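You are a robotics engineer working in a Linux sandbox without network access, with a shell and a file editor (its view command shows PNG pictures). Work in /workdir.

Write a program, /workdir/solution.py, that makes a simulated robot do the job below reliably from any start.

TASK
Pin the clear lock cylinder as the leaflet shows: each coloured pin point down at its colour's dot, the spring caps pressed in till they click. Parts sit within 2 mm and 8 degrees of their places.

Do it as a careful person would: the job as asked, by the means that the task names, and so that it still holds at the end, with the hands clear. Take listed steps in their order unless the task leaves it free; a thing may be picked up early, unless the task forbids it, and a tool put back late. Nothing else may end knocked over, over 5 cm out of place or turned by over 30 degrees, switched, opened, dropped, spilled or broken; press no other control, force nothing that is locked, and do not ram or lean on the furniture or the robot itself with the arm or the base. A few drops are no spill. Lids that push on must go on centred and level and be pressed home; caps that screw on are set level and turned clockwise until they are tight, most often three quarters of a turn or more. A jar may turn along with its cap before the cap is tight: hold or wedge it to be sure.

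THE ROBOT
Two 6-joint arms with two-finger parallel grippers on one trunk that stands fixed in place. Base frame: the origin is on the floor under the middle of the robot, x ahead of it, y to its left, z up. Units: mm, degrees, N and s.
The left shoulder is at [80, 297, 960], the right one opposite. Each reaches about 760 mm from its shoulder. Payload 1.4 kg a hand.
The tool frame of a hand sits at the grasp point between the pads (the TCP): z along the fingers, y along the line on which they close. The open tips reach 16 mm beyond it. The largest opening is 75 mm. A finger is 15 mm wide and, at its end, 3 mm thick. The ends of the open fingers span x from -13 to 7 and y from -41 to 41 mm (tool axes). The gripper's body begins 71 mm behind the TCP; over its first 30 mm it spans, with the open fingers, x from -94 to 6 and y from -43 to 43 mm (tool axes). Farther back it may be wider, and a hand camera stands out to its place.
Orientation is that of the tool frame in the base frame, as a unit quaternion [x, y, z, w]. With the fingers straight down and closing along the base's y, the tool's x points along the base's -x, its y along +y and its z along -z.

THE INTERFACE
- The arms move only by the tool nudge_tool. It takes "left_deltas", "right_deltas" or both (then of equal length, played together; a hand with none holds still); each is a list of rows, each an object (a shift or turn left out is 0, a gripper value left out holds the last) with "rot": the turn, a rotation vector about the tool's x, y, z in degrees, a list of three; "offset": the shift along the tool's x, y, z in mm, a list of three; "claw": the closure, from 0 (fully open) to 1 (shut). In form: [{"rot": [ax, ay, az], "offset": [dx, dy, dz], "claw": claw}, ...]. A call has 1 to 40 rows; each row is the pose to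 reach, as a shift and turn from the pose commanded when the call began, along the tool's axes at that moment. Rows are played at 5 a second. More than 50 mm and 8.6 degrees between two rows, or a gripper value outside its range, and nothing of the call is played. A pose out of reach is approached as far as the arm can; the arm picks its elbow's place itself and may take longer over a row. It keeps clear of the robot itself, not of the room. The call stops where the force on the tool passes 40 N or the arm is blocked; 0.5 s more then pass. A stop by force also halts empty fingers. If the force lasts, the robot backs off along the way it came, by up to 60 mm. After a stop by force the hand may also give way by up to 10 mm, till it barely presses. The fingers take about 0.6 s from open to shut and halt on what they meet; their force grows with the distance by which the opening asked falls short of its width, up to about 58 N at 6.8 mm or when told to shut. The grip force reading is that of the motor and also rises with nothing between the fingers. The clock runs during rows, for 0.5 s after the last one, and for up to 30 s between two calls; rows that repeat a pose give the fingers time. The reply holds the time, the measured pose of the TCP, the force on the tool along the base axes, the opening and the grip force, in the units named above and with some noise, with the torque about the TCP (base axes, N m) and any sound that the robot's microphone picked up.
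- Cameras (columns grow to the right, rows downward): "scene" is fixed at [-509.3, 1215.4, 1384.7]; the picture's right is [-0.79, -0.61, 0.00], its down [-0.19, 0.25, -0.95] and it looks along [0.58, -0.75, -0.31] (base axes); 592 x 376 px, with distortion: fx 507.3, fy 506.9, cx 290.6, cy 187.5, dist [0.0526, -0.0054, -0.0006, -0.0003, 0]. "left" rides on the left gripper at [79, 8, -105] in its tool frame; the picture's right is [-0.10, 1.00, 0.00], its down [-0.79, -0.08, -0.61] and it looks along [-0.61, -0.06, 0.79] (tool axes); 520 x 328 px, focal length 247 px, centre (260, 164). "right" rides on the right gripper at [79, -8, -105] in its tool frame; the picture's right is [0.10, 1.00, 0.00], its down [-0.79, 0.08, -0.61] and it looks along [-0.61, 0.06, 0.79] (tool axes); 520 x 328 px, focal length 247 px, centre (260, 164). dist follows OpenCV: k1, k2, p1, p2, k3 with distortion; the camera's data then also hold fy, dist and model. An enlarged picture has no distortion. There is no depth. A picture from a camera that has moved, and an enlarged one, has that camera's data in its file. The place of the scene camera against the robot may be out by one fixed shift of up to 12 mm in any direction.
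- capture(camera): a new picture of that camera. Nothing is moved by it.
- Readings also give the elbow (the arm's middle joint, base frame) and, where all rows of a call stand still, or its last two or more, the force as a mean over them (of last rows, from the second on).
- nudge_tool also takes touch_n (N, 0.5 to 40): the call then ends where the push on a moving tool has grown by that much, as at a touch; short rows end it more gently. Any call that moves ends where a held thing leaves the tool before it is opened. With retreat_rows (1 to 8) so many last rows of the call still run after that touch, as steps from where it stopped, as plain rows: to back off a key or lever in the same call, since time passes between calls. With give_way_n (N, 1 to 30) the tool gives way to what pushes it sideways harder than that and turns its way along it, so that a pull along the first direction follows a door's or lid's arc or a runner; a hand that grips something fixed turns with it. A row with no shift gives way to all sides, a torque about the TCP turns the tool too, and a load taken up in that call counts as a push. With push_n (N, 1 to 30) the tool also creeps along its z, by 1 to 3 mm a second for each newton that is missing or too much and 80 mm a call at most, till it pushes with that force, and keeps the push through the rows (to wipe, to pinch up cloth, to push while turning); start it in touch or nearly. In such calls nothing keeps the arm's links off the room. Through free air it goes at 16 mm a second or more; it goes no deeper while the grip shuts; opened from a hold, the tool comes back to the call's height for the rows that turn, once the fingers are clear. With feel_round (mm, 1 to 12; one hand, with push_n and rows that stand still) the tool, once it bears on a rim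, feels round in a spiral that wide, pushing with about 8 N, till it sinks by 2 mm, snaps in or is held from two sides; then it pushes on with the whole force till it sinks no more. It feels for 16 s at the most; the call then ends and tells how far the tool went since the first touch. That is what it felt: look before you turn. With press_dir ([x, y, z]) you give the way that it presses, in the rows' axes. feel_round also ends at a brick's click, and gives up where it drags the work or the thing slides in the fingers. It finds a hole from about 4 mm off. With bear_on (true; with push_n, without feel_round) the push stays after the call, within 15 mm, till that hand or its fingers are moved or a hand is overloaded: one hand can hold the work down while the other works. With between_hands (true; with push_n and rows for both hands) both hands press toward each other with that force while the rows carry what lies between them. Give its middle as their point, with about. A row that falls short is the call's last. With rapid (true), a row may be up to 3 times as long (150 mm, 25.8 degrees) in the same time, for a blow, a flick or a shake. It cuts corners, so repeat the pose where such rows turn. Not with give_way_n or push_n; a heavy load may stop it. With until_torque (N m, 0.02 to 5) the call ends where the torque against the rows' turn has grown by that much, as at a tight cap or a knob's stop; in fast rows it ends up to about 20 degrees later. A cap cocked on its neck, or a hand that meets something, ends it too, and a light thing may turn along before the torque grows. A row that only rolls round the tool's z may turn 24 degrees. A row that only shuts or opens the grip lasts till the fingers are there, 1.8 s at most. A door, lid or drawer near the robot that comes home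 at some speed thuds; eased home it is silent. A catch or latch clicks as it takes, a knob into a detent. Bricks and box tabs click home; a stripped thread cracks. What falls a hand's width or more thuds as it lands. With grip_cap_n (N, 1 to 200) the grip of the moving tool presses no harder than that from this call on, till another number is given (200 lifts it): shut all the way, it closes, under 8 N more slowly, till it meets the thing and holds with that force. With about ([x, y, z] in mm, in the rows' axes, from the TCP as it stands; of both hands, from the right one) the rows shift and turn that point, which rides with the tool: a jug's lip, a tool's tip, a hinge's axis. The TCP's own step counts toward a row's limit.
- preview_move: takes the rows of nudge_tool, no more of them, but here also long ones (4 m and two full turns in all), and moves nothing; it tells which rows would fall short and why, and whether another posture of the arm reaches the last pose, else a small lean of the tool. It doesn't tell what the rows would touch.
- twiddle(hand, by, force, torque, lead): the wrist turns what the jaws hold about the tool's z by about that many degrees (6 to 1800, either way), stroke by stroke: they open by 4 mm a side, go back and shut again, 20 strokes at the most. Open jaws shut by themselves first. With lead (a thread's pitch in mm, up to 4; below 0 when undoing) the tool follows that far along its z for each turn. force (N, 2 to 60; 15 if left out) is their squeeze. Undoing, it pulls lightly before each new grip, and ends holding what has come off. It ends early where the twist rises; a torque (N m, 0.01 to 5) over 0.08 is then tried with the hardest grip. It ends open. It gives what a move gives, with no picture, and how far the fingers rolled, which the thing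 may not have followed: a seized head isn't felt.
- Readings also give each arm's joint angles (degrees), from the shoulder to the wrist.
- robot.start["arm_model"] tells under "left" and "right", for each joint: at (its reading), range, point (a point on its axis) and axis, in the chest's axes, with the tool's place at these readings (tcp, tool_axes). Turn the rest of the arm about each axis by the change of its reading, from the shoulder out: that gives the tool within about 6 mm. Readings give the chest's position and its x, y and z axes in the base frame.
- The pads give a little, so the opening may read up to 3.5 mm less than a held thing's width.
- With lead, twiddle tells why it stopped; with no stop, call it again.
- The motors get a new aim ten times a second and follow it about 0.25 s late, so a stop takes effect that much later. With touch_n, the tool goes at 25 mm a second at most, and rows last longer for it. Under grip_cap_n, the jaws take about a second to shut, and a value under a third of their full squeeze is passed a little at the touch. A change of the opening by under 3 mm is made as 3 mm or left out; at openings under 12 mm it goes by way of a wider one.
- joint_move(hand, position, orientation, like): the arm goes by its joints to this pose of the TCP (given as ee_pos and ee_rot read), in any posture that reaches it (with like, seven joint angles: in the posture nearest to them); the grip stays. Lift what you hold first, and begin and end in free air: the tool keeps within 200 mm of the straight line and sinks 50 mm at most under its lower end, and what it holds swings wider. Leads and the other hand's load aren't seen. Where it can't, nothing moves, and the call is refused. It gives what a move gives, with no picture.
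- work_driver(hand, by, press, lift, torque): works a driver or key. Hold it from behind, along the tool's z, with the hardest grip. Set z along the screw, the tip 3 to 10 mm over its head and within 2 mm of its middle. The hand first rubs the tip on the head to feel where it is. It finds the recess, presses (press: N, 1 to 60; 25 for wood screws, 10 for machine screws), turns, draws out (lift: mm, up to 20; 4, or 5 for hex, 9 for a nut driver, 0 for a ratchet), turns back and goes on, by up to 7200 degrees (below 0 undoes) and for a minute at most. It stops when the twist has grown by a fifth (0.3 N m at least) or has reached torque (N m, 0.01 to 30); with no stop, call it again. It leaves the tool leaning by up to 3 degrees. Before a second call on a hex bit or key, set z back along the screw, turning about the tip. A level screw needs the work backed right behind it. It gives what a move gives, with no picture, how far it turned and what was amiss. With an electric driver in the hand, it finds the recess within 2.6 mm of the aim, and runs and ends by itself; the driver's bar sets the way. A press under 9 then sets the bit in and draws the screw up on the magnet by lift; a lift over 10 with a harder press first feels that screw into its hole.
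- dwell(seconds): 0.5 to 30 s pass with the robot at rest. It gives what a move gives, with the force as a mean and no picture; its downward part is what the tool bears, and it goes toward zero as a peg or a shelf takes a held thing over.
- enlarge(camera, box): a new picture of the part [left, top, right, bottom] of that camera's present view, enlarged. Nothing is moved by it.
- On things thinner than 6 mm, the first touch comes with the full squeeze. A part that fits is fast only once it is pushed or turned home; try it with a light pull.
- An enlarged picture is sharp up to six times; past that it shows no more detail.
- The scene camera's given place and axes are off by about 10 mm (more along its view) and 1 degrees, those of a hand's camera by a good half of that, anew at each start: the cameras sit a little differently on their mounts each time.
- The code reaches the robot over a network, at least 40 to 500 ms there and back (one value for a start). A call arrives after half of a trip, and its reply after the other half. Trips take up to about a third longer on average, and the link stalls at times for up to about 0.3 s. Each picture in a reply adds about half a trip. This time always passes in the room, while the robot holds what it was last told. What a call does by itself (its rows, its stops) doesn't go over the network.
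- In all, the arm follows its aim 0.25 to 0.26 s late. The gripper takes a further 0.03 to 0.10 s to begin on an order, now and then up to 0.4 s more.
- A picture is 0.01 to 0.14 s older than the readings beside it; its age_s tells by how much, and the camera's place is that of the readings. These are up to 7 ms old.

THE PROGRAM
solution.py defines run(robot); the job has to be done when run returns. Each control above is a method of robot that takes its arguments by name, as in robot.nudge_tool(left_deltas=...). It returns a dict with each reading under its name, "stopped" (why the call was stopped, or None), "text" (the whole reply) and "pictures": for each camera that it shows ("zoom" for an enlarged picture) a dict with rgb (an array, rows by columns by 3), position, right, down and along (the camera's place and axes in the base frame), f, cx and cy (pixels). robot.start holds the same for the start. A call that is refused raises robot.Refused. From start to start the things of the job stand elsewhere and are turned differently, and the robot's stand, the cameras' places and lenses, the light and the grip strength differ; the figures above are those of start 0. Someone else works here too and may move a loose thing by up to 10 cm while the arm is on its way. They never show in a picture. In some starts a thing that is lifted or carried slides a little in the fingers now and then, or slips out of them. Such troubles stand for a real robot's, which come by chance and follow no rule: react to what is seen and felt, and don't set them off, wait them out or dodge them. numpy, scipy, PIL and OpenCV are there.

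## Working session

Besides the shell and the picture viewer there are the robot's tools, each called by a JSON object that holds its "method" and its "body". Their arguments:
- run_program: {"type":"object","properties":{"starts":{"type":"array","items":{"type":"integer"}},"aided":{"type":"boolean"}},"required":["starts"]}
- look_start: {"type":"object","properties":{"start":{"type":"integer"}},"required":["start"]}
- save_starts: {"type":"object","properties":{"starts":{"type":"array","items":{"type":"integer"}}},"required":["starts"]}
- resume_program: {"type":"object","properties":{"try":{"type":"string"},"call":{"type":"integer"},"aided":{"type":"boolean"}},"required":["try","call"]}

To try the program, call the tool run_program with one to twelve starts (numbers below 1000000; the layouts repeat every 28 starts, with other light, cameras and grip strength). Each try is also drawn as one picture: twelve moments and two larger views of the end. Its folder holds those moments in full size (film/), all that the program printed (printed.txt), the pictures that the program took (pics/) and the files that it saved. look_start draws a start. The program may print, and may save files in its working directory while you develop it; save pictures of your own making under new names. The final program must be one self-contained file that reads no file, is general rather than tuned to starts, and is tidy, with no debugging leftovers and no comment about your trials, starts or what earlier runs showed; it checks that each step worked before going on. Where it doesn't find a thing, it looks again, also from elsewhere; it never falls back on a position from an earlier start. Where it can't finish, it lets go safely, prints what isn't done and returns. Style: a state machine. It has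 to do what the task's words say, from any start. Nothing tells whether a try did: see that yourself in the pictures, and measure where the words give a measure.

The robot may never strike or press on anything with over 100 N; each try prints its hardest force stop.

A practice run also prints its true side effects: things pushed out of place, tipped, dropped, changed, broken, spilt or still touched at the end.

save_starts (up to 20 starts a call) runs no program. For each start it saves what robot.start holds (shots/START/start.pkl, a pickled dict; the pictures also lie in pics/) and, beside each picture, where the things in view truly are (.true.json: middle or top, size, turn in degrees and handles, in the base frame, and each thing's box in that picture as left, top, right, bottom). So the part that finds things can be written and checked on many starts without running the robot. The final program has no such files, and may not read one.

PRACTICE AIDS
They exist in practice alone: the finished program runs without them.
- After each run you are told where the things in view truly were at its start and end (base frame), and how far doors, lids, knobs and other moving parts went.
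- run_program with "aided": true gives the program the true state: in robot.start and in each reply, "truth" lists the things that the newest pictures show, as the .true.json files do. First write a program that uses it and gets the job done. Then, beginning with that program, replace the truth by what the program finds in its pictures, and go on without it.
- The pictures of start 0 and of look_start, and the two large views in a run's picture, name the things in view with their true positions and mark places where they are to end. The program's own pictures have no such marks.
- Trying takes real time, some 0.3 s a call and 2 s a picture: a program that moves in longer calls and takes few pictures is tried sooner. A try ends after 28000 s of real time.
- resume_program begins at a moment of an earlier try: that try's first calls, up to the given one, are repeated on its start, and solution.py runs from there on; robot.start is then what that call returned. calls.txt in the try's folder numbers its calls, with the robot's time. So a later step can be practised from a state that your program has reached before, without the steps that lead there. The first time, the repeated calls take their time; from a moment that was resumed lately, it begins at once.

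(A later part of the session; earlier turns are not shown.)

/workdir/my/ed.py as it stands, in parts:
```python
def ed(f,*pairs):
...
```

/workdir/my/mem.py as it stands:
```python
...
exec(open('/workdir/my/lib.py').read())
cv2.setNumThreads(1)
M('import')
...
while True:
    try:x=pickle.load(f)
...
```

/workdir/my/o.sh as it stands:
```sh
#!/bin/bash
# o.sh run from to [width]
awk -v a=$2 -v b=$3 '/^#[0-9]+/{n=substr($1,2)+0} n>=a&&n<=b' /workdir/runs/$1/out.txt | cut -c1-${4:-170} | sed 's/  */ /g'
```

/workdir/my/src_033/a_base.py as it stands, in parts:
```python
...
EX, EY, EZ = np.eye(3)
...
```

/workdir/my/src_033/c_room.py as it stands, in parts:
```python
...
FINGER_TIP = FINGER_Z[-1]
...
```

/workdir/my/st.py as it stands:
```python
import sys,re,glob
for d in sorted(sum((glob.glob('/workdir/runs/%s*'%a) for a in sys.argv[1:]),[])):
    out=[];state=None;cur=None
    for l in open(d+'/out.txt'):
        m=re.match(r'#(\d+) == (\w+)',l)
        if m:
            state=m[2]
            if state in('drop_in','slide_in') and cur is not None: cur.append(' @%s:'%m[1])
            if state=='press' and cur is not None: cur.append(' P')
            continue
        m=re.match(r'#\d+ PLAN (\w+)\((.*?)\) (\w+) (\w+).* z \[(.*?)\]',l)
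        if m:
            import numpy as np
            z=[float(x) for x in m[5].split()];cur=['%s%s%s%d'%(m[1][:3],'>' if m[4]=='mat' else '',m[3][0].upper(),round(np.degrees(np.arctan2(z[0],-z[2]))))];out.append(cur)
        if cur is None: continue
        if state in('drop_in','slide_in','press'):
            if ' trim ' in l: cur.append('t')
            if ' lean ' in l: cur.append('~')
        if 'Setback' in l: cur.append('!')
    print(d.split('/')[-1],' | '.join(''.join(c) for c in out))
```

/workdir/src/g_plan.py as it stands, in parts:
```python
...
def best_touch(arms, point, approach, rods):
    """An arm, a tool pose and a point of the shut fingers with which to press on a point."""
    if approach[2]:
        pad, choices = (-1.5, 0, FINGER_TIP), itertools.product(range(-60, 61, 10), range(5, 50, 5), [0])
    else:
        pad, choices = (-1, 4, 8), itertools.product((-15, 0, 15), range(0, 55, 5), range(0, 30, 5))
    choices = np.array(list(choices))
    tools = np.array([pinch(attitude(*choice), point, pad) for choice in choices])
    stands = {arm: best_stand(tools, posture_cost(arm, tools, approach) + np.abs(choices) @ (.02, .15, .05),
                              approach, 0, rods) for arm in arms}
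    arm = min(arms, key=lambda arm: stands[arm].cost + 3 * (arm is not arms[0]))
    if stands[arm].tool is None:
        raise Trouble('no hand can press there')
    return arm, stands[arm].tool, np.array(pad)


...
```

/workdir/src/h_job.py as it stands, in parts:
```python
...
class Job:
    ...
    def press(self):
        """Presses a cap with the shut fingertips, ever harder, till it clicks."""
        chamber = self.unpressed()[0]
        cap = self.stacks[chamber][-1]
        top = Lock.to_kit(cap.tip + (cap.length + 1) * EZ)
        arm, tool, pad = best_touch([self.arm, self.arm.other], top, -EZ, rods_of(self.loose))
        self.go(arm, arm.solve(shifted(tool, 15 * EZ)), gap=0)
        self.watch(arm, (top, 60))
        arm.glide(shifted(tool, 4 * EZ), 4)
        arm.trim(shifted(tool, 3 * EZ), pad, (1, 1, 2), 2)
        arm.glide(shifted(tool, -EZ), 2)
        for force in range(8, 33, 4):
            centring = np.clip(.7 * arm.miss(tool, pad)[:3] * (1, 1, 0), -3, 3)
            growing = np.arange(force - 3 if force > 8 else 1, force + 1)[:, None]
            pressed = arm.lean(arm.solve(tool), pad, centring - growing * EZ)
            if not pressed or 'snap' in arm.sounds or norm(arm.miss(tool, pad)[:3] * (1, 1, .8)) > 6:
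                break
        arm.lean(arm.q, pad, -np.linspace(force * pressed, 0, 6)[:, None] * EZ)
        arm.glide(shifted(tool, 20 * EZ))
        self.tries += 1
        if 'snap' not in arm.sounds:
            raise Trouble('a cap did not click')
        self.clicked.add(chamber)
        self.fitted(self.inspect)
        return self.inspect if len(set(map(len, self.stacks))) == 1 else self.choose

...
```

```bash
cd /workdir && python3 my/st.py 035_start35 035_start36 035_start39 035_start43 035_start44 035_start45 035_start48 035_start52 035_start55 | cut -c1-900; my/o.sh 035_start36 215 234 150; my/o.sh 035_start39 283 296 150;  my/o.sh 035_start48 548 590 130
```

```text
035_start35 corR0 @125:t~~~~t~ | keyR43 @175:t~ | oraL40 @209:t~ | bluR30 @234:t~ | purR25 @253:t~ | yelR15 @272:t~ | greR25 @292:t~~ | redL40 @311:t | driL30 @333:t~ | driL35 @352:t~ | driL35 @371:t~~ | driR35 @396:t~ | driR35 @417:t~ | driR25 @439:t~ | capR75 @464:t~ Pt~~~~ | capR15 @493:t~ Pt~~~~ | capR15 @526:t~ Pt~~~~ | capR15 @558:t~ Pt~~~ | cap>L90 | capL80 @603:t Pt~~~~ | capL75 @634:t Pt~~~~
035_start36 corR0 @122:t~ | keyR43 @153:t~ | yelL35 @189:t~ | bluR30 @213:t~~ | redL30 @232:! | redR25 @255:t~ | purL30 @277:t | oraL30 @294:t~ | greL25 @311:t~ | driL25 @334:t | driL35 @355:t~ | driL30 @374:t~ | driL35 @393:t~ | driL35 @412:t~ | driL40 @433:t~ | capR80 @457:t Pt~~~~ | capR15 @488:t~ Pt~~~~ | capR25 @519:t~ Pt~~~ | capR15 @551:t~ Pt~~~~ | capR20 @581:t~ Pt~~~ | capR25 @610:t~ Pt~~~
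035_start39 capR60! | capL-65 @158:t~~tt~~t~~tt~ | capL65 @242:t~~ | corR-13 @266:t~ | keyR43! | keyR62! | keyR64 @324:t~~~~ | purR35 @366:t | bluR40 @387:t~ | oraL40 @412:t~~ | redL40 @434:t | yelL85! | yelR-50 @459:t~ | greL-65 @487:t~ | driL35 @519:t | driL35 @543:t | driL40 @570:t~ | driL40 @596:t | driL45 @623:t~ | driL45 @651:t~ | capR25 @679:t~ Pt~~~~ | capR30 @713:t~ Pt~~~ | capR30 @741:t~ Pt~~~ | capR25! | capR25 @797:t~ Pt~~~ | capR25 @827:t Pt~~~ | capR25 @854:t~ Pt~~~
035_start43 capR65 @123:t~~t~~t | capL65 @170:t~~ | corR13 @195:t~ | keyR64 @231:t~ | yelL50 @267:t~ | greL40 @288:t~ | purR40 @311:t | bluR45 @331:t | oraL45 @355:t~ | redL45 @376:t~ | driL40 @399:t~ | driL45 @419:t~ | driL45 @441:t~ | driL50 @462:t | driL50 @481:t | driR35! | driL50 @544:t | capL85 @573:t Pt~~ | capR45 @606:t~ Pt~~~~ | capR35 @643:t~ Pt~~~ | capR35 @673:t Pt~~~ | capR35 @700:t~ Pt~~~ | capR40 @729:t~ Pt~~~
035_start44 corR0 @119:t~ | keyR43 @152:t~~~ | bluL30 @191:t~ | oraL25 @213:t~ | yelL30 @230:t~ | greL20 @252:t~ | purL25 @272:t~ | redL25 @293:t~ | driL20 @314:t~ | driL30 @334:t~ | driL25 @352:t~ | driL30 @378:t~ | driL85 @403:t~ | driL85 @425:t~~t~~t | capR75 @473:t~~t~~t Pt~~~~ | capL85 @535:t~~ Pt~~~ | capL25! | capR30 @593:t~ Pt~~~~ | capL85 @630:t Pt~~~~ | capR-70 @665:t~ Pt~~~~ | cap>L90 | capL80 @721:t~~ Pt~~~
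035_start45 cor>R-90 | corR0 @138:t~ | keyR39 @172:t~ | bluL25 @211:t~ | purL25 @232:t~~ | greL25 @253:t | yelL25 @272:t~ | redL20 @291:t~ | oraL25 @310:t~ | driL15 @335:t | driL35 @354:t~ | driL20 @376:t~ | driL20 @397:t~ | driL25 @422:t~ | driL25 @447:t~ | capR25 @473:t~ Pt~~~~ | capL25 @507:t Pt~~~ | capL25 @544:t~ Pt~~~~ | capL20 @579:t~ Pt~~~~ | capL20 @613:t~ Pt~~~~ | capL85 @650:t Pt~~~
035_start48 corR13 @121:t~ | keyR64 @156:t~~~~ | purR40 @192:t~ | yelL55 @211:t | bluR45 @238:t~ | redL50 @258:t~ | greL45 @276:t~ | oraL50 @298:t~~ | driL45! | driL45 @343:t~ | driL45 @364:t | driL45 @384:t~ | driL50 @405:t~ | dri>L-70 | driL85 @448:t~ | dri>L-45 | driL85! | driL85! | driL85! | driL85 @509:t~~ | capL90 @540:t~~ Pt~~! Pt~~! Pt~~~ | capR80 @601:t~~t~~t Pt~~~ | capR35 @655:t~ Pt~~~ | capR40 @686:t~ Pt~~! Pt~~~ | capR40 @736:t Pt~~~~ | capL85 @774:t Pt~~~
035_start52 capL65 @127:t~~ | cor>R0 | corR0 @171:t~~ | keyR49 @210:t~ | bluL40 @248:t~ | redL35 @270:t~ | yelL50 @290:t~ | oraL35 @313:t~~ | purL30 @335:t~ | greL30 @355:t~ | driL30 @378:t~ | driL30 @404:t~ | driL35 @428:t~ | driL35 @450:t~ | driL35 @471:t | driL85 @493:t~~t~~t | capR85 @538:t Pt~~~ | capL85 @569:t Pt~~~ | capR30 @604:t~ Pt~~~ | capL30 @637:t~ Pt~~~~ | capL30 @670:t~ Pt~~~ | capR80 @705:t Pt~~~~
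035_start55 corR10 @122:t~~~~ | keyR64 @161:t~~~~ | bluL50 @199:t~ | greL40 @219:t~ | oraL45 @237:t~ | redL45 @254:t~ | yelL50 @273:t | purL95! | purL65 @297:t~~ | driL40 @323:t~ | driL50 @347:t~ | driL40 @368:t~ | driL45! | driL45 @407:t | driL45 @426:t~ | driL85 @447:t~~ | capR40 @471:t~ Pt~~~~ | capR45 @509:t~ Pt~~~~ | capR65 @552:t~ Pt~~~ | capL65 @590:t Pt~~~~ | capL40 @630:t~ Pt~~! Pt~~~ | capL90! | capL90 @702:t Pt~~~
#215 trim tip [ -6.5 -5.7 132.5] [0.4 0.2] F [2.1, 1.2, 0.2] gap 10.3
#216 glide tip [ -5.8 -6.1 127.9] [0.1 0.1] F [1.3, 0.4, 0.2] gap 10.3
#217 lean tip [ -5.2 -5.4 125.6] [ 0. -0.] F [0.9, 0.7, 0.3] gap 10.3
#218 lean tip [ -5.3 -5.6 124.8] [ 0.1 -0. ] F [-0.9, -0.1, 1.1] gap 10.3
#219 glide tip [ -5.9 -6.2 117.5] [0.1 0.1] F [-0.3, -0.1, -0.1] gap 10.3
#220 grip pad [ -3.8 -5.2 141.6] F [0.0, 0.1, 2.2] gap 22.4
#221 glide pad [ -4.3 -4.6 164.4] miss [ 0.7 -0.9 2.4 0. -0.3 -0.3] F [-0.7, 0.1, -1.2] gap 22.4
#221 == choose t=445
#221 PLAN red(-114.0,313.9,20.6 h158 t0) left hole 3 cost 9.59 7.4 0.02 w 12 22 z [ 0.5 0. -0.87] [-13. 18. 138. -5. -4. 1.]
#221 == approach t=445
#225 loc left OK 0.87 [ 0. -0.2 -0.5] lock [-0. 0.2 0. ]
#225 fit 0.76 (0.76 1) red(-113.9,313.7,20.7 h42 t0) d [ 0.1 -0.2 0.1] [ 0.1 0. -0. ]
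#225 discord [0.01]
#225 == grasp t=456
#226 glide pad [-114.1 313.4 29.6] miss [ 0.5 0.1 0.9 -0.1 -0.3 0.1] F [0.1, -0.2, 0.8] gap 22.4
#226 trim pad [-114.1 313.4 29.6] miss [ 0.5 0.1 0.9 -0.1 -0.3 0.1] F [0.1, -0.2, 0.8] gap 22.4
#227 grip pad [-114.5 313. 29.5] F [0.5, 1.1, 2.6] gap 10.3
#228 glide tip [-114.6 312.7 41.6] [-0. 0.2] F [0.4, 0.2, -0.8] gap 10.3
#228 == carry t=465
#231 loc left OK 0.83 [-0.4 -0.7 0.1] lock [ 0.1 0.2 -0. ]
#232 fit 0.64 (0.54 37) red(6.6,0.8,15.7 h-179 t154) d [ 2.2 0.8 -4.1] [ 0.3 -4.6 -0. ]
#232 == drop_in t=470
Setback: the left hand cannot reach
#232 == recover t=470
#232 == carry t=470
#234 loc left OK 0.97 [ 0.2 -0.5 0.7] lock [-0.1 0.2 -0. ]
#285 loc right OK 0.86 [-0. 0.4 0.2] lock [0.1 0. 0. ]
#285 fit 0.81 (0.81 1) core(-4.9,31.3,58.4 [0.1 0.2 0. ]) d [-0. 0.1 -0.4] [ 0.1 0. -0.2]
#285 == choose t=633
#285 PLAN key(81.9,-181.3,45.2 [-0.3 -0.5 -0.1]) right bore None cost 9.03 5.0 1.52 w 63.65 73.65 z [ 0.42 -0.78 -0.45] [-14. 67. 49. 38. 31. -6.
#285 == approach t=633
#289 loc right OK 0.43 [0.6 2.6 1.4] lock [0.1 0. 0. ]
#289 fit 0.81 (0.26 23) key(89.2,-181.3,48.7 [ 0. -0.6 0.1]) d [ 7.3 -0. 3.5] [0.3 0.2 0.2]
Setback: the key lies otherwise than was thought
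#289 == recover t=638
#290 == survey t=643
#290 LOOSE {} cap(-122.1,-50.0,30.7 h-95 t0) cap(-121.8,76.0,30.5 h142 t0) cap(-121.9,118.0,30.8 h176 t0) cap(-122.0,-92.1,30.9 h-13 t0) key(89.2,-181
#290 == rescue t=643
#290 == choose t=643
#290 PLAN key(89.2,-181.3,48.7 [ 0. -0.6 0.1]) right bore None cost 12.9 5.25 5.38 w 62.82 72.82 z [ 0.77 -0.49 -0.41] [-17. 54. 92. -22. 37. 17
#290 == approach t=643
#294 loc right FAIL 0.32 [-0. -0. -0.] lock [0.1 0. 0. ]
#294 fit 0.45 (0.27 23) key(84.8,-182.3,45.5 [-0.5 -3.8 0.2]) d [-4.4 -1. -3.2] [-0.5 0.2 3.2]
Setback: the key is not where it was seen
#294 == recover t=645
#295 == survey t=650
#296 grip pad [ 94.7 -280.1 121.9] F [0.6, 0.2, -0.3] gap 0.0
#548 glide tip [ -7.3 14.5 117.2] [ 0.5 -0.4] F [-1.7, 0.6, 1.8] gap 14.3
#549 grip pad [ -5.7 12. 145.3] F [-1.9, 1.3, 1.6] gap 26.3
#550 glide pad [ -5.3 12.4 168.4] miss [ 0.1 -0.4 4.1 -0.1 -0.3 -0.1] F [1.4, -1.6, -1.5] gap 26.3
#550 == press t=1192
#552 grip pad [-346.6 -386.4 245.3] F [0.0, 0.9, -0.1] gap 0.0
#555 loc right OK 0.83 [0.5 0. 0.5] lock [-0.6 0.6 -0. ]
#556 glide pad [ -8. 13.7 148.1] miss [-0.5 -0.7 0.2 -0.1 0. -0.3] F [0.4, -0.5, 2.1] gap 0.0
#556 trim pad [ -8. 13.7 148.1] miss [-0.5 -0.7 -0.8 -0.1 0. -0.3] F [0.4, -0.5, 2.1] gap 0.0
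#557 glide pad [ -6.4 14. 149.7] miss [-2.1 -1. -6.3 -0.2 0.5 -0.1] F [3.2, 1.9, 1.6] gap 0.0
#558 lean pad [-25.1 6. 130.1] F [1.7, 1.4, 9.3] gap 0.0
#559 lean pad [-27.6 4.5 128.6] F [1.4, -0.1, 0.7] gap 0.0
#560 glide pad [-12.3 11.4 156.7] miss [ 3.8 1.6 7.7 0.5 -1.3 0.3] F [-3.2, -1.9, -1.1] gap 0.0
Setback: a cap did not click
#560 == recover t=1219
#561 == inspect t=1221
#565 loc right OK 0.82 [ 0.3 -0.1 -0.2] lock [-0.6 0.6 -0. ]
#565 inlock False 0.17 cap(-5.6,85.3,122.4 h-81 t0)
#565 inlock False 0.35 cap(-5.5,67.3,124.0 h-63 t0)
#565 inlock False 0.2 cap(-5.7,49.3,122.5 h-109 t0)
#565 inlock False 0.1 cap(-5.6,31.5,124.1 h-176 t0)
#565 inlock True 0.85 cap(-5.6,13.5,123.7 h-133 t0)
#565 inlock False 0.13 cap(-5.6,-4.3,122.5 h78 t0)
#565 == press t=1223
#568 loc right OK 0.87 [ 0.3 -0.2 0.1] lock [-0.5 0.5 -0.1]
#569 glide pad [ -8.9 12.2 148.3] miss [ 0.9 -0.6 0.1 -0.1 -0.3 -0.3] F [3.7, 1.9, 0.5] gap 0.0
#569 trim pad [ -8.9 12.2 148.3] miss [ 0.9 -0.6 -0.9 -0.1 -0.3 -0.3] F [3.7, 1.9, 0.5] gap 0.0
#570 glide pad [ -8.1 12.3 148. ] miss [ 0.1 -0.7 -4.6 -0.3 0.3 0.1] F [2.8, 1.1, 0.9] gap 0.0
#571 lean pad [-15. 8.7 142.9] F [-1.0, 0.7, 7.8] gap 0.0
#572 lean pad [-17.7 8.2 141.7] F [-3.5, -1.0, 0.3] gap 0.0
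#573 glide pad [ -9.7 10.5 160.6] miss [ 1.7 1.1 3.8 0.2 -0.7 -0.1] F [-3.9, -0.6, -0.9] gap 0.0
Setback: a cap did not click
#573 == recover t=1240
#574 == inspect t=1242
#578 loc right OK 0.8 [-0.1 -0.2 -0.6] lock [-0.7 0.5 -0. ]
#578 inlock False 0.29 cap(-5.7,85.3,121.4 h-107 t0)
#578 inlock False 0.13 cap(-5.7,67.6,121.5 h145 t0)
#578 inlock False 0.35 cap(-5.6,49.0,122.9 h-71 t0)
#578 inlock False 0.36 cap(-5.6,31.1,122.8 h-83 t0)
#578 inlock True 0.93 cap(-5.5,13.7,124.0 h59 t0)
#578 inlock False 0.0 cap(-5.7,-4.5,122.6 h0 t0)
#578 == press t=1246
#581 loc right OK 0.81 [ 0.1 -0.8 -0.4] lock [-0.7 0.5 0. ]
#582 glide pad [ -8.2 13.6 148.6] miss [-0.7 1. -0.7 0.3 -0.1 0.2] F [1.4, 0.6, 1.8] gap 0.0
#583 trim pad [ -8.3 13.9 148.2] miss [-0.5 0.7 -1.4 0.1 -0.1 0.4] F [-3.3, -2.7, 0.7] gap 0.0
#584 glide pad [ -7.7 14.6 148.6] miss [-1.2 0. -5.7 -0.2 0.7 0.1] F [3.6, 1.3, 2.6] gap 0.0
#585 lean pad [ -9.6 15.4 148. ] F [-1.1, -1.0, 6.8] gap 0.0
#586 heard: snap
#586 lean pad [ -8.8 15.4 146.9] F [-2.1, -0.2, 12.2] gap 0.0
#587 lean pad [-10. 14. 148.2] F [3.1, 1.8, -0.4] gap 0.0
#588 glide pad [-10.5 14.1 156.9] miss [ 1.7 0.5 6.9 0.4 -0.6 0. ] F [-3.0, -1.3, -0.2] gap 0.0
#588 == choose t=1267
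#588 PLAN cap(-183.6,-68.3,7.1 h107 t84) right hole 5 cost 7.63 4.2 3.43 w 16 26 z [ 0.98 0. -0.17] [ 32. 42. 101. 37. -4. -
#588 == approach t=1267
```

```bash
cd /workdir && cat > my/t.py <<'EOF'
exec(open('/workdir/my/ed.py').read())
ed('g_plan.py',"(-1.5, 0, FINGER_TIP)","(4.5, 0, FINGER_TIP)")
ed('h_job.py',"(cap.length + 1) * EZ)","(cap.length + 1) * EZ)")
EOF
python3 my/t.py; for r in "43 485 535" "48 308 335" "55 372 400" "39 105 150" "39 758 790" "44 552 585"; do set -- $r; echo "-- $1"; my/o.sh 035_start$1 $2 $3 130 | grep "PLAN\|SELECT\|STOP\|heard\|grip.*gap [1-9]" | cut -c1-90; done; python3 my/m.py a 3 1 runs/035_start{43,48,55}/*FAIL*
```

```text
-- 43
#487 grip pad [ -4.8 14. 138. ] F [1.2, -0.3, 1.2] gap 22.4
#488 PLAN driver(-117.6,240.5,20.9 h-4 t0) right hole 5 cost 8.72 7.6 0.21 w 12 22 z [ 0.5
#510 SELECT {'driver': 1} 0.33 
#527 SELECT {'driver': 1} 0.3 dri33
#527 PLAN driver(83.1,239.9,21.1 h-22 t0) left hole 5 cost 9.73 8.2 0.03 w 12 22 z [ 0.77 
-- 48
#311 PLAN driver(-7.0,200.0,21.2 h-79 t0) left hole 0 cost 9.27 8.0 0.01 w 12 22 z [ 0.71 
#332 SELECT {'driver': 1} 0.33 dri44
#332 PLAN driver(-21.9,266.0,21.1 h-172 t0) left hole 0 cost 9.28 8.0 0.02 w 12 22 z [ 0.7
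-- 55
#375 grip pad [ -6. 50.5 137.2] F [2.8, -2.4, 0.4] gap 22.2
#376 PLAN driver(-4.0,185.0,21.1 h72 t0) left hole 3 cost 9.27 8.0 0.0 w 12 22 z [ 0.71 0.
#396 SELECT {'driver': 1} 0.33 dri45
#396 PLAN driver(94.1,339.0,21.1 h-41 t0) left hole 3 cost 9.27 8.0 0.01 w 12 22 z [ 0.71 
-- 39
#106 SELECT {'core': 1, 'key': 1, 'driver': 6, 'cap': 6, 'red': 1, 'yellow': 1, 'green': 1
#109 PLAN cap(-169.0,28.1,14.0 h-12 t57) right hole 9 cost 4.74 3.4 1.33 w 16 26 z [ 0.87 
#115 grip pad [-157.5 25.5 20. ] F [1.2, 0.5, -0.6] gap 14.2
#116 STOP stopped in row 9 (right hand): the held thing left the tool; the commanded pose 
#138 SELECT {'cap': 1} 0.33 cap42
#138 PLAN cap(-163.9,58.7,15.0 h150 t115) left hole 8 cost 20.38 7.6 2.66 w 16 26 z [-0.91
-- 39
#758 heard: snap
#760 PLAN cap(-122.0,-92.1,30.9 h-13 t0) right hole 4 cost 5.83 4.8 1.02 w 16 26 z [ 0.42 
#766 grip pad [-122.1 -91.7 47. ] F [-0.5, -0.3, 1.1] gap 14.2
#767 STOP stopped in row 6 (right hand): the held thing left the tool; the commanded pose 
#785 SELECT {'cap': 1} 0.33 cap59
#785 PLAN cap(-122.0,34.0,30.5 h0 t0) right hole 3 cost 6.31 4.8 1.5 w 16 26 z [ 0.42 0. -
-- 44
#553 heard: snap
#555 PLAN cap(-121.8,75.9,30.5 h177 t0) left hole 1 cost 6.33 4.8 1.51 w 16 26 z [ 0.42 0.
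#560 grip pad [-122.5 75.2 46.4] F [-0.1, 0.5, 2.6] gap 14.2
#561 STOP stopped in row 6 (left hand): the held thing left the tool; the commanded pose i
#580 SELECT {'cap': 1} 0.33 cap54
#580 PLAN cap(-121.7,75.9,30.4 h-137 t0) right hole 1 cost 7.03 5.0 2.0 w 16 26 z [ 0.5 0.
```

View /workdir/my/a.png

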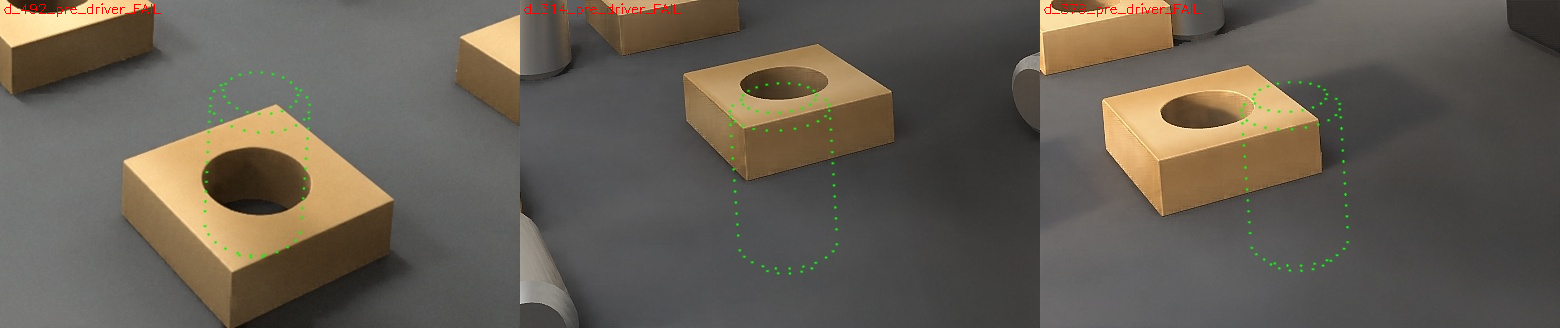

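```bash
cd /workdir; ls; wc -l src/*; cat my/b.sh; cat ex/full.py; cat my/mem.py; cat src/dev.py
```

```text
__pycache__
ex
my
pics
runs
shots
solution.py
src
start0
sur
   202 src/a_base.py
   356 src/b_edges.py
   106 src/c_room.py
   406 src/d_arm.py
   129 src/dev.py
   191 src/e_parts.py
   386 src/f_find.py
   280 src/g_plan.py
   529 src/h_job.py
    31 src/kin0.py
    40 src/x0.py
    82 src/x1.py
  2738 total
#!/bin/bash
# b.sh ex/file.py ... : builds a development solution.py
cd /workdir
( for f in src/[a-h]_*.py src/dev.py "$@"; do cat $f; echo; echo; done ) > solution.py && python3 -m py_compile solution.py
MOST_SETBACKS=10
@dev
def run(robot):
    j=Job(robot);j.run(j.wake)
import resource
exec(open('/workdir/my/lib.py').read())
cv2.setNumThreads(1)
M('import')
run=sys.argv[1];j=jf(cks(run)[1][2]);f=open('runs/'+run+'/views.pk','rb');V=[]
while True:
    try:x=pickle.load(f)
    except Exception:break
    if x['size'][0]>1000 and len(V)<11: x['rgb']=cv2.imdecode(x['rgb'],1);x['free']=cv2.imdecode(x['free'],0);V.append(mkview(x))
M('views %d'%len(V))
sp=bench_spots(30);vantages(j.arms,sp,np.ones(len(sp)),11,j.rng);M('vantages')
fit_camera(V[:1],V[0].camera,np.eye(6)*.1);M('fitcam')
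S=Search(V);M('fields')
c=S.candidates(KIT,BENCH_MIDDLE,680);M('cand')
P=select(c,KIT,[],.2);print(len(P),[(p.kind,round(s,2)) for s,p in c if p in P][-8:])
P=[refit(p,V,1)[0] for p in P];M('refit')
j.loose=P;j.dots=tuple(PIN_LENGTH);j.rescue();j.choose();M('plan')
# ---- development harness (not part of the final program)
import sys as _sys, pickle as _pk, time as _tm, os as _os, traceback as _tb
np.set_printoptions(precision=2,suppress=True,linewidth=220)
cv2.setNumThreads(1)
class Rec:
    def __init__(s,robot):
        s._r=robot;s.start=robot.start;s.Refused=robot.Refused;s.n=0;s.truth=robot.start.get('truth');s._f=open('log.pk','wb');s.t=0;s.views=[];s.TR={};s._v=open('views.pk','wb')
        _pk.dump(('start',{},robot.start),s._f)
    def __getattr__(s,name):
        if name.startswith('_'): raise AttributeError(name)
        def f(**k):
            s.n+=1
            try: r=getattr(s._r,name)(**k)
            except s.Refused as e: print('#%d REFUSED'%s.n,name,e);raise
            s.truth=r.get('truth',s.truth);s.t=r.get('time',s.t)
            for t in r.get('truth') or []: s.TR[t['name'],tuple(t['centre'])]=dict(t,n=s.n)
            _pk.dump((name,k,{**r,'pictures':{}}),s._f)
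            if name!='preview_move' and (r['stopped'] or 'short by' in r['text']): print('#%d STOP'%s.n,r['stopped'],[l for l in r['text'].split('\n') if 'short' in l])
            for l in r['text'].split('\n'):
                if 'sound' in l or 'heard' in l: print('#%d'%s.n,l)
            return r
        return f
def dev(main):
    def run(robot):
        out=_sys.stdout;_sys.stdout=open('out.txt','w',buffering=1);t=_tm.time();global R;R=Rec(robot)
        try: main(R)
        except Exception: _tb.print_exc(file=_sys.stdout);print('CRASH',_tb.format_exc()[-80:],file=out)
        while R.views: _flush()
        print('calls',R.n,'real %.0f cpu %.0f'%(_tm.time()-t,_tm.process_time()));R._f.close();_sys.stdout=out
    return run
def D(*a): print('#%d'%R.n,*[round(float(x),2) if isinstance(x,(float,np.floating)) else x for x in a])
def save(name,obj): _pk.dump(obj,open(name+'.pkl','wb'))
def vd(v): return dict(v.__dict__)
def _st(a): return {k:(vd(v) if k=='wide' else (v.kind,v.frame) if k=='held' and v else v) for k,v in a.__dict__.items() if k not in('robot','other')}
def ckpt(name,arms,extra=None): save('ck_'+name,([_st(a) for a in arms],extra,R.n));D('CKPT',name)
def restore(path):
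    st,extra,R.n=_pk.load(open(path,'rb'));arms=[]
    for d in st:
        a=Arm.__new__(Arm);a.__dict__.update(d);a.robot=R;w=View.__new__(View);w.__dict__.update(d['wide']);a.wide=w;a.__dict__.pop('droop',None);a.held=None if d['held'] is None else Part(*d['held']);a.note(a.reply);arms.append(a)
    arms[0].other,arms[1].other=arms[::-1]
    return arms,extra
def draw(name,views,parts):
    ims=[]
    for v in views:
        im=v.rgb[:,:,::-1].copy()
        for p in parts:
            P=apply(p.frame,p.edges(apply(inv(p.frame),v.eye))[:,0]);px=v.project(P)
            for q in px[v.shows(px)]: cv2.circle(im,tuple(np.rint(q*16).astype(int).tolist()),10,(0,255,0),-1,cv2.LINE_AA,4)
        ims.append(im[::-1,::-1])
    cv2.imwrite('d_%03d_%s.jpg'%(R.n,name),np.hstack(ims))
_vo=Arm.view_of
def _view_of(self,picture):
    v=_vo(self,picture);R.views.append((R.n,self.name,self.gap,v))
    while len(R.views)>8: _flush()
    return v
def _flush():
    n,name,gap,v=R.views.pop(0);d=vd(v);d.update(n=n,arm=name,gap=gap,rgb=cv2.imencode('.png',v.rgb,[cv2.IMWRITE_PNG_COMPRESSION,1])[1],free=cv2.imencode('.png',v.free)[1]);_pk.dump(d,R._v);R._v.flush()
Arm.view_of=_view_of
_loc=Arm.locate
def _locate(self,*a,**k):
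    b=self.tool();ok=_loc(self,*a,**k);D('  loc',self.name,'OK' if ok else 'FAIL',self.match,-self.miss(b,(0,0,10))[:3].round(1),'lock',np.r_[(Lock.to_kit(LOCK_MIDDLE)-LOCK_MIDDLE)[:2],turn_of(Lock.frame)[2]].round(1));return ok
Arm.locate=_locate
# ---- job logging and checkpoints
import io as _io
class _P(_pk.Pickler):
    def persistent_id(s,o):
        if isinstance(o,Rec): return 'R'
        if isinstance(o,type) and globals().get(o.__name__) is o and o.__name__ in('Arm','View','Part','Site','Grip','Stand','Plan','Job'): return o.__name__
class _U(_pk.Unpickler):
    def persistent_load(s,i): return globals().get(i)
def jload(path):
    j,n,name,Lock.frame=_U(open(path,'rb')).load()
    return j,n,name
def resume(d,n):
    import glob
    j,R.n,name=jload(sorted(glob.glob('/workdir/runs/%s/ck/%04d_*'%(d,n)))[0]);D('RESUMED',d,name);return j,getattr(j,name)
def _pd(p): return '%s(%.1f,%.1f,%.1f %s)'%(p.kind,*p.middle,'h%d t%d'%(heading(p.axis),angle(p.axis,EZ)) if p.small else turn_of(p.frame[:3,:3]@ALONG_BORE.T).round(1))
def _state(name):
    f=getattr(Job,name)
    def g(self):
        _os.makedirs('ck',exist_ok=True);R.k=R.__dict__.get('k',0)+1
        with open('ck/%04d_%03d_%s'%(R.n,R.k,name),'wb') as o: _P(o).dump((self,R.n,name,Lock.frame))
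        D('==',name,'t=%.0f'%R.t);r=f(self)
        if name in('choose','rescue') and r==self.approach:
            p=self.plan;D('PLAN',_pd(self.part),p.arm.name,p.site.name,p.site.hole,'cost',p.cost,p.grip.cost,p.pick.cost,'w',p.grip.width,p.pick.gap,'z',p.grip.frame[:3,2].round(2),p.arm.solve(p.pick.tool).round())
        if name=='survey': D('LOOSE',dict(self.missing()),' '.join(map(_pd,self.loose)))
        if name=='read_dots': D(self.dots)
        return r
    g.__name__=name;setattr(Job,name,g)
for _n in 'wake survey read_dots rescue choose approach grasp carry lay_down slide_in push_home check_seat drop_in press inspect recover finish straighten tamp shove'.split():
    if hasattr(Job,_n): _state(_n)
_bf=best_fit
def best_fit(part,fit,guesses,good):
    S=[]
    def f(*a):
        r=fit(*a);S.append(r[1]);return r
    p,sh=_bf(part,f,guesses,good);D('  fit',sh,'(%.2f %d)'%(S[0],len(S)),_pd(p),'d',(p.middle-part.middle).round(1),turn_of(inv(part.frame)@p.frame).round(1));return p,sh
_sil=seen_in_lock
def seen_in_lock(part,views):
    f=Part.fit;S=[]
    def g(*a,**k):
        r=f(*a,**k);S.append(r);return r
    Part.fit=g;r=_sil(part,views);Part.fit=f;D('  inlock',r,S[0][1],_pd(S[0][0]));return r
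_cf=confirm
def confirm(part,views,rods):
    p=_cf(part,views,rods);draw('pre_'+part.kind+('' if p else '_FAIL'),views,[p or part])
    if p and p.small: D('  discord',discord(views,p.kind,p.middle[None],p.axis))
    return p
_fh=fit_in_hand
def fit_in_hand(held,tool,views):
    p=_fh(held,tool,views);draw('hand_'+held.kind+('' if p else '_FAIL'),views,[Part(held.kind,tool@(p or held).frame)]);return p
def _mv(name):
    f=getattr(Arm,name)
    def g(self,*a,**k):
        r=f(self,*a,**k)
        if self.knows_fingers:
            if self.held: p=self.load();w=('tip',p.tip.round(1),(np.degrees(p.axis[:2]) if p.small else turn_of(p.frame[:3,:3]@ALONG_BORE.T)).round(1))
            else: w=('pad',apply(self.tool(),(0,0,12)).round(1))
            if name in('trim','glide') and not self.held: w+=('miss',self.miss(a[0],(0,0,12)).round(1))
            D('   ',name,*w,'F',self.reply[self.name+'_ft_force'],'gap',self.gap)
        return r
    setattr(Arm,name,g)
for _n in('glide','trim','lean','grip'): _mv(_n)
_dc=dot_colours
def dot_colours(v):
    r=_dc(v);D('dots',r);return r
_sel=select
def select(c,wanted,known,least):
    r=_sel(c,wanted,known,least);D('SELECT',dict(wanted),least,' '.join('%s%d'%(p.kind[:3],100*s) for s,p in sorted(c,key=lambda e:-e[0]) if p in r));return r
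```

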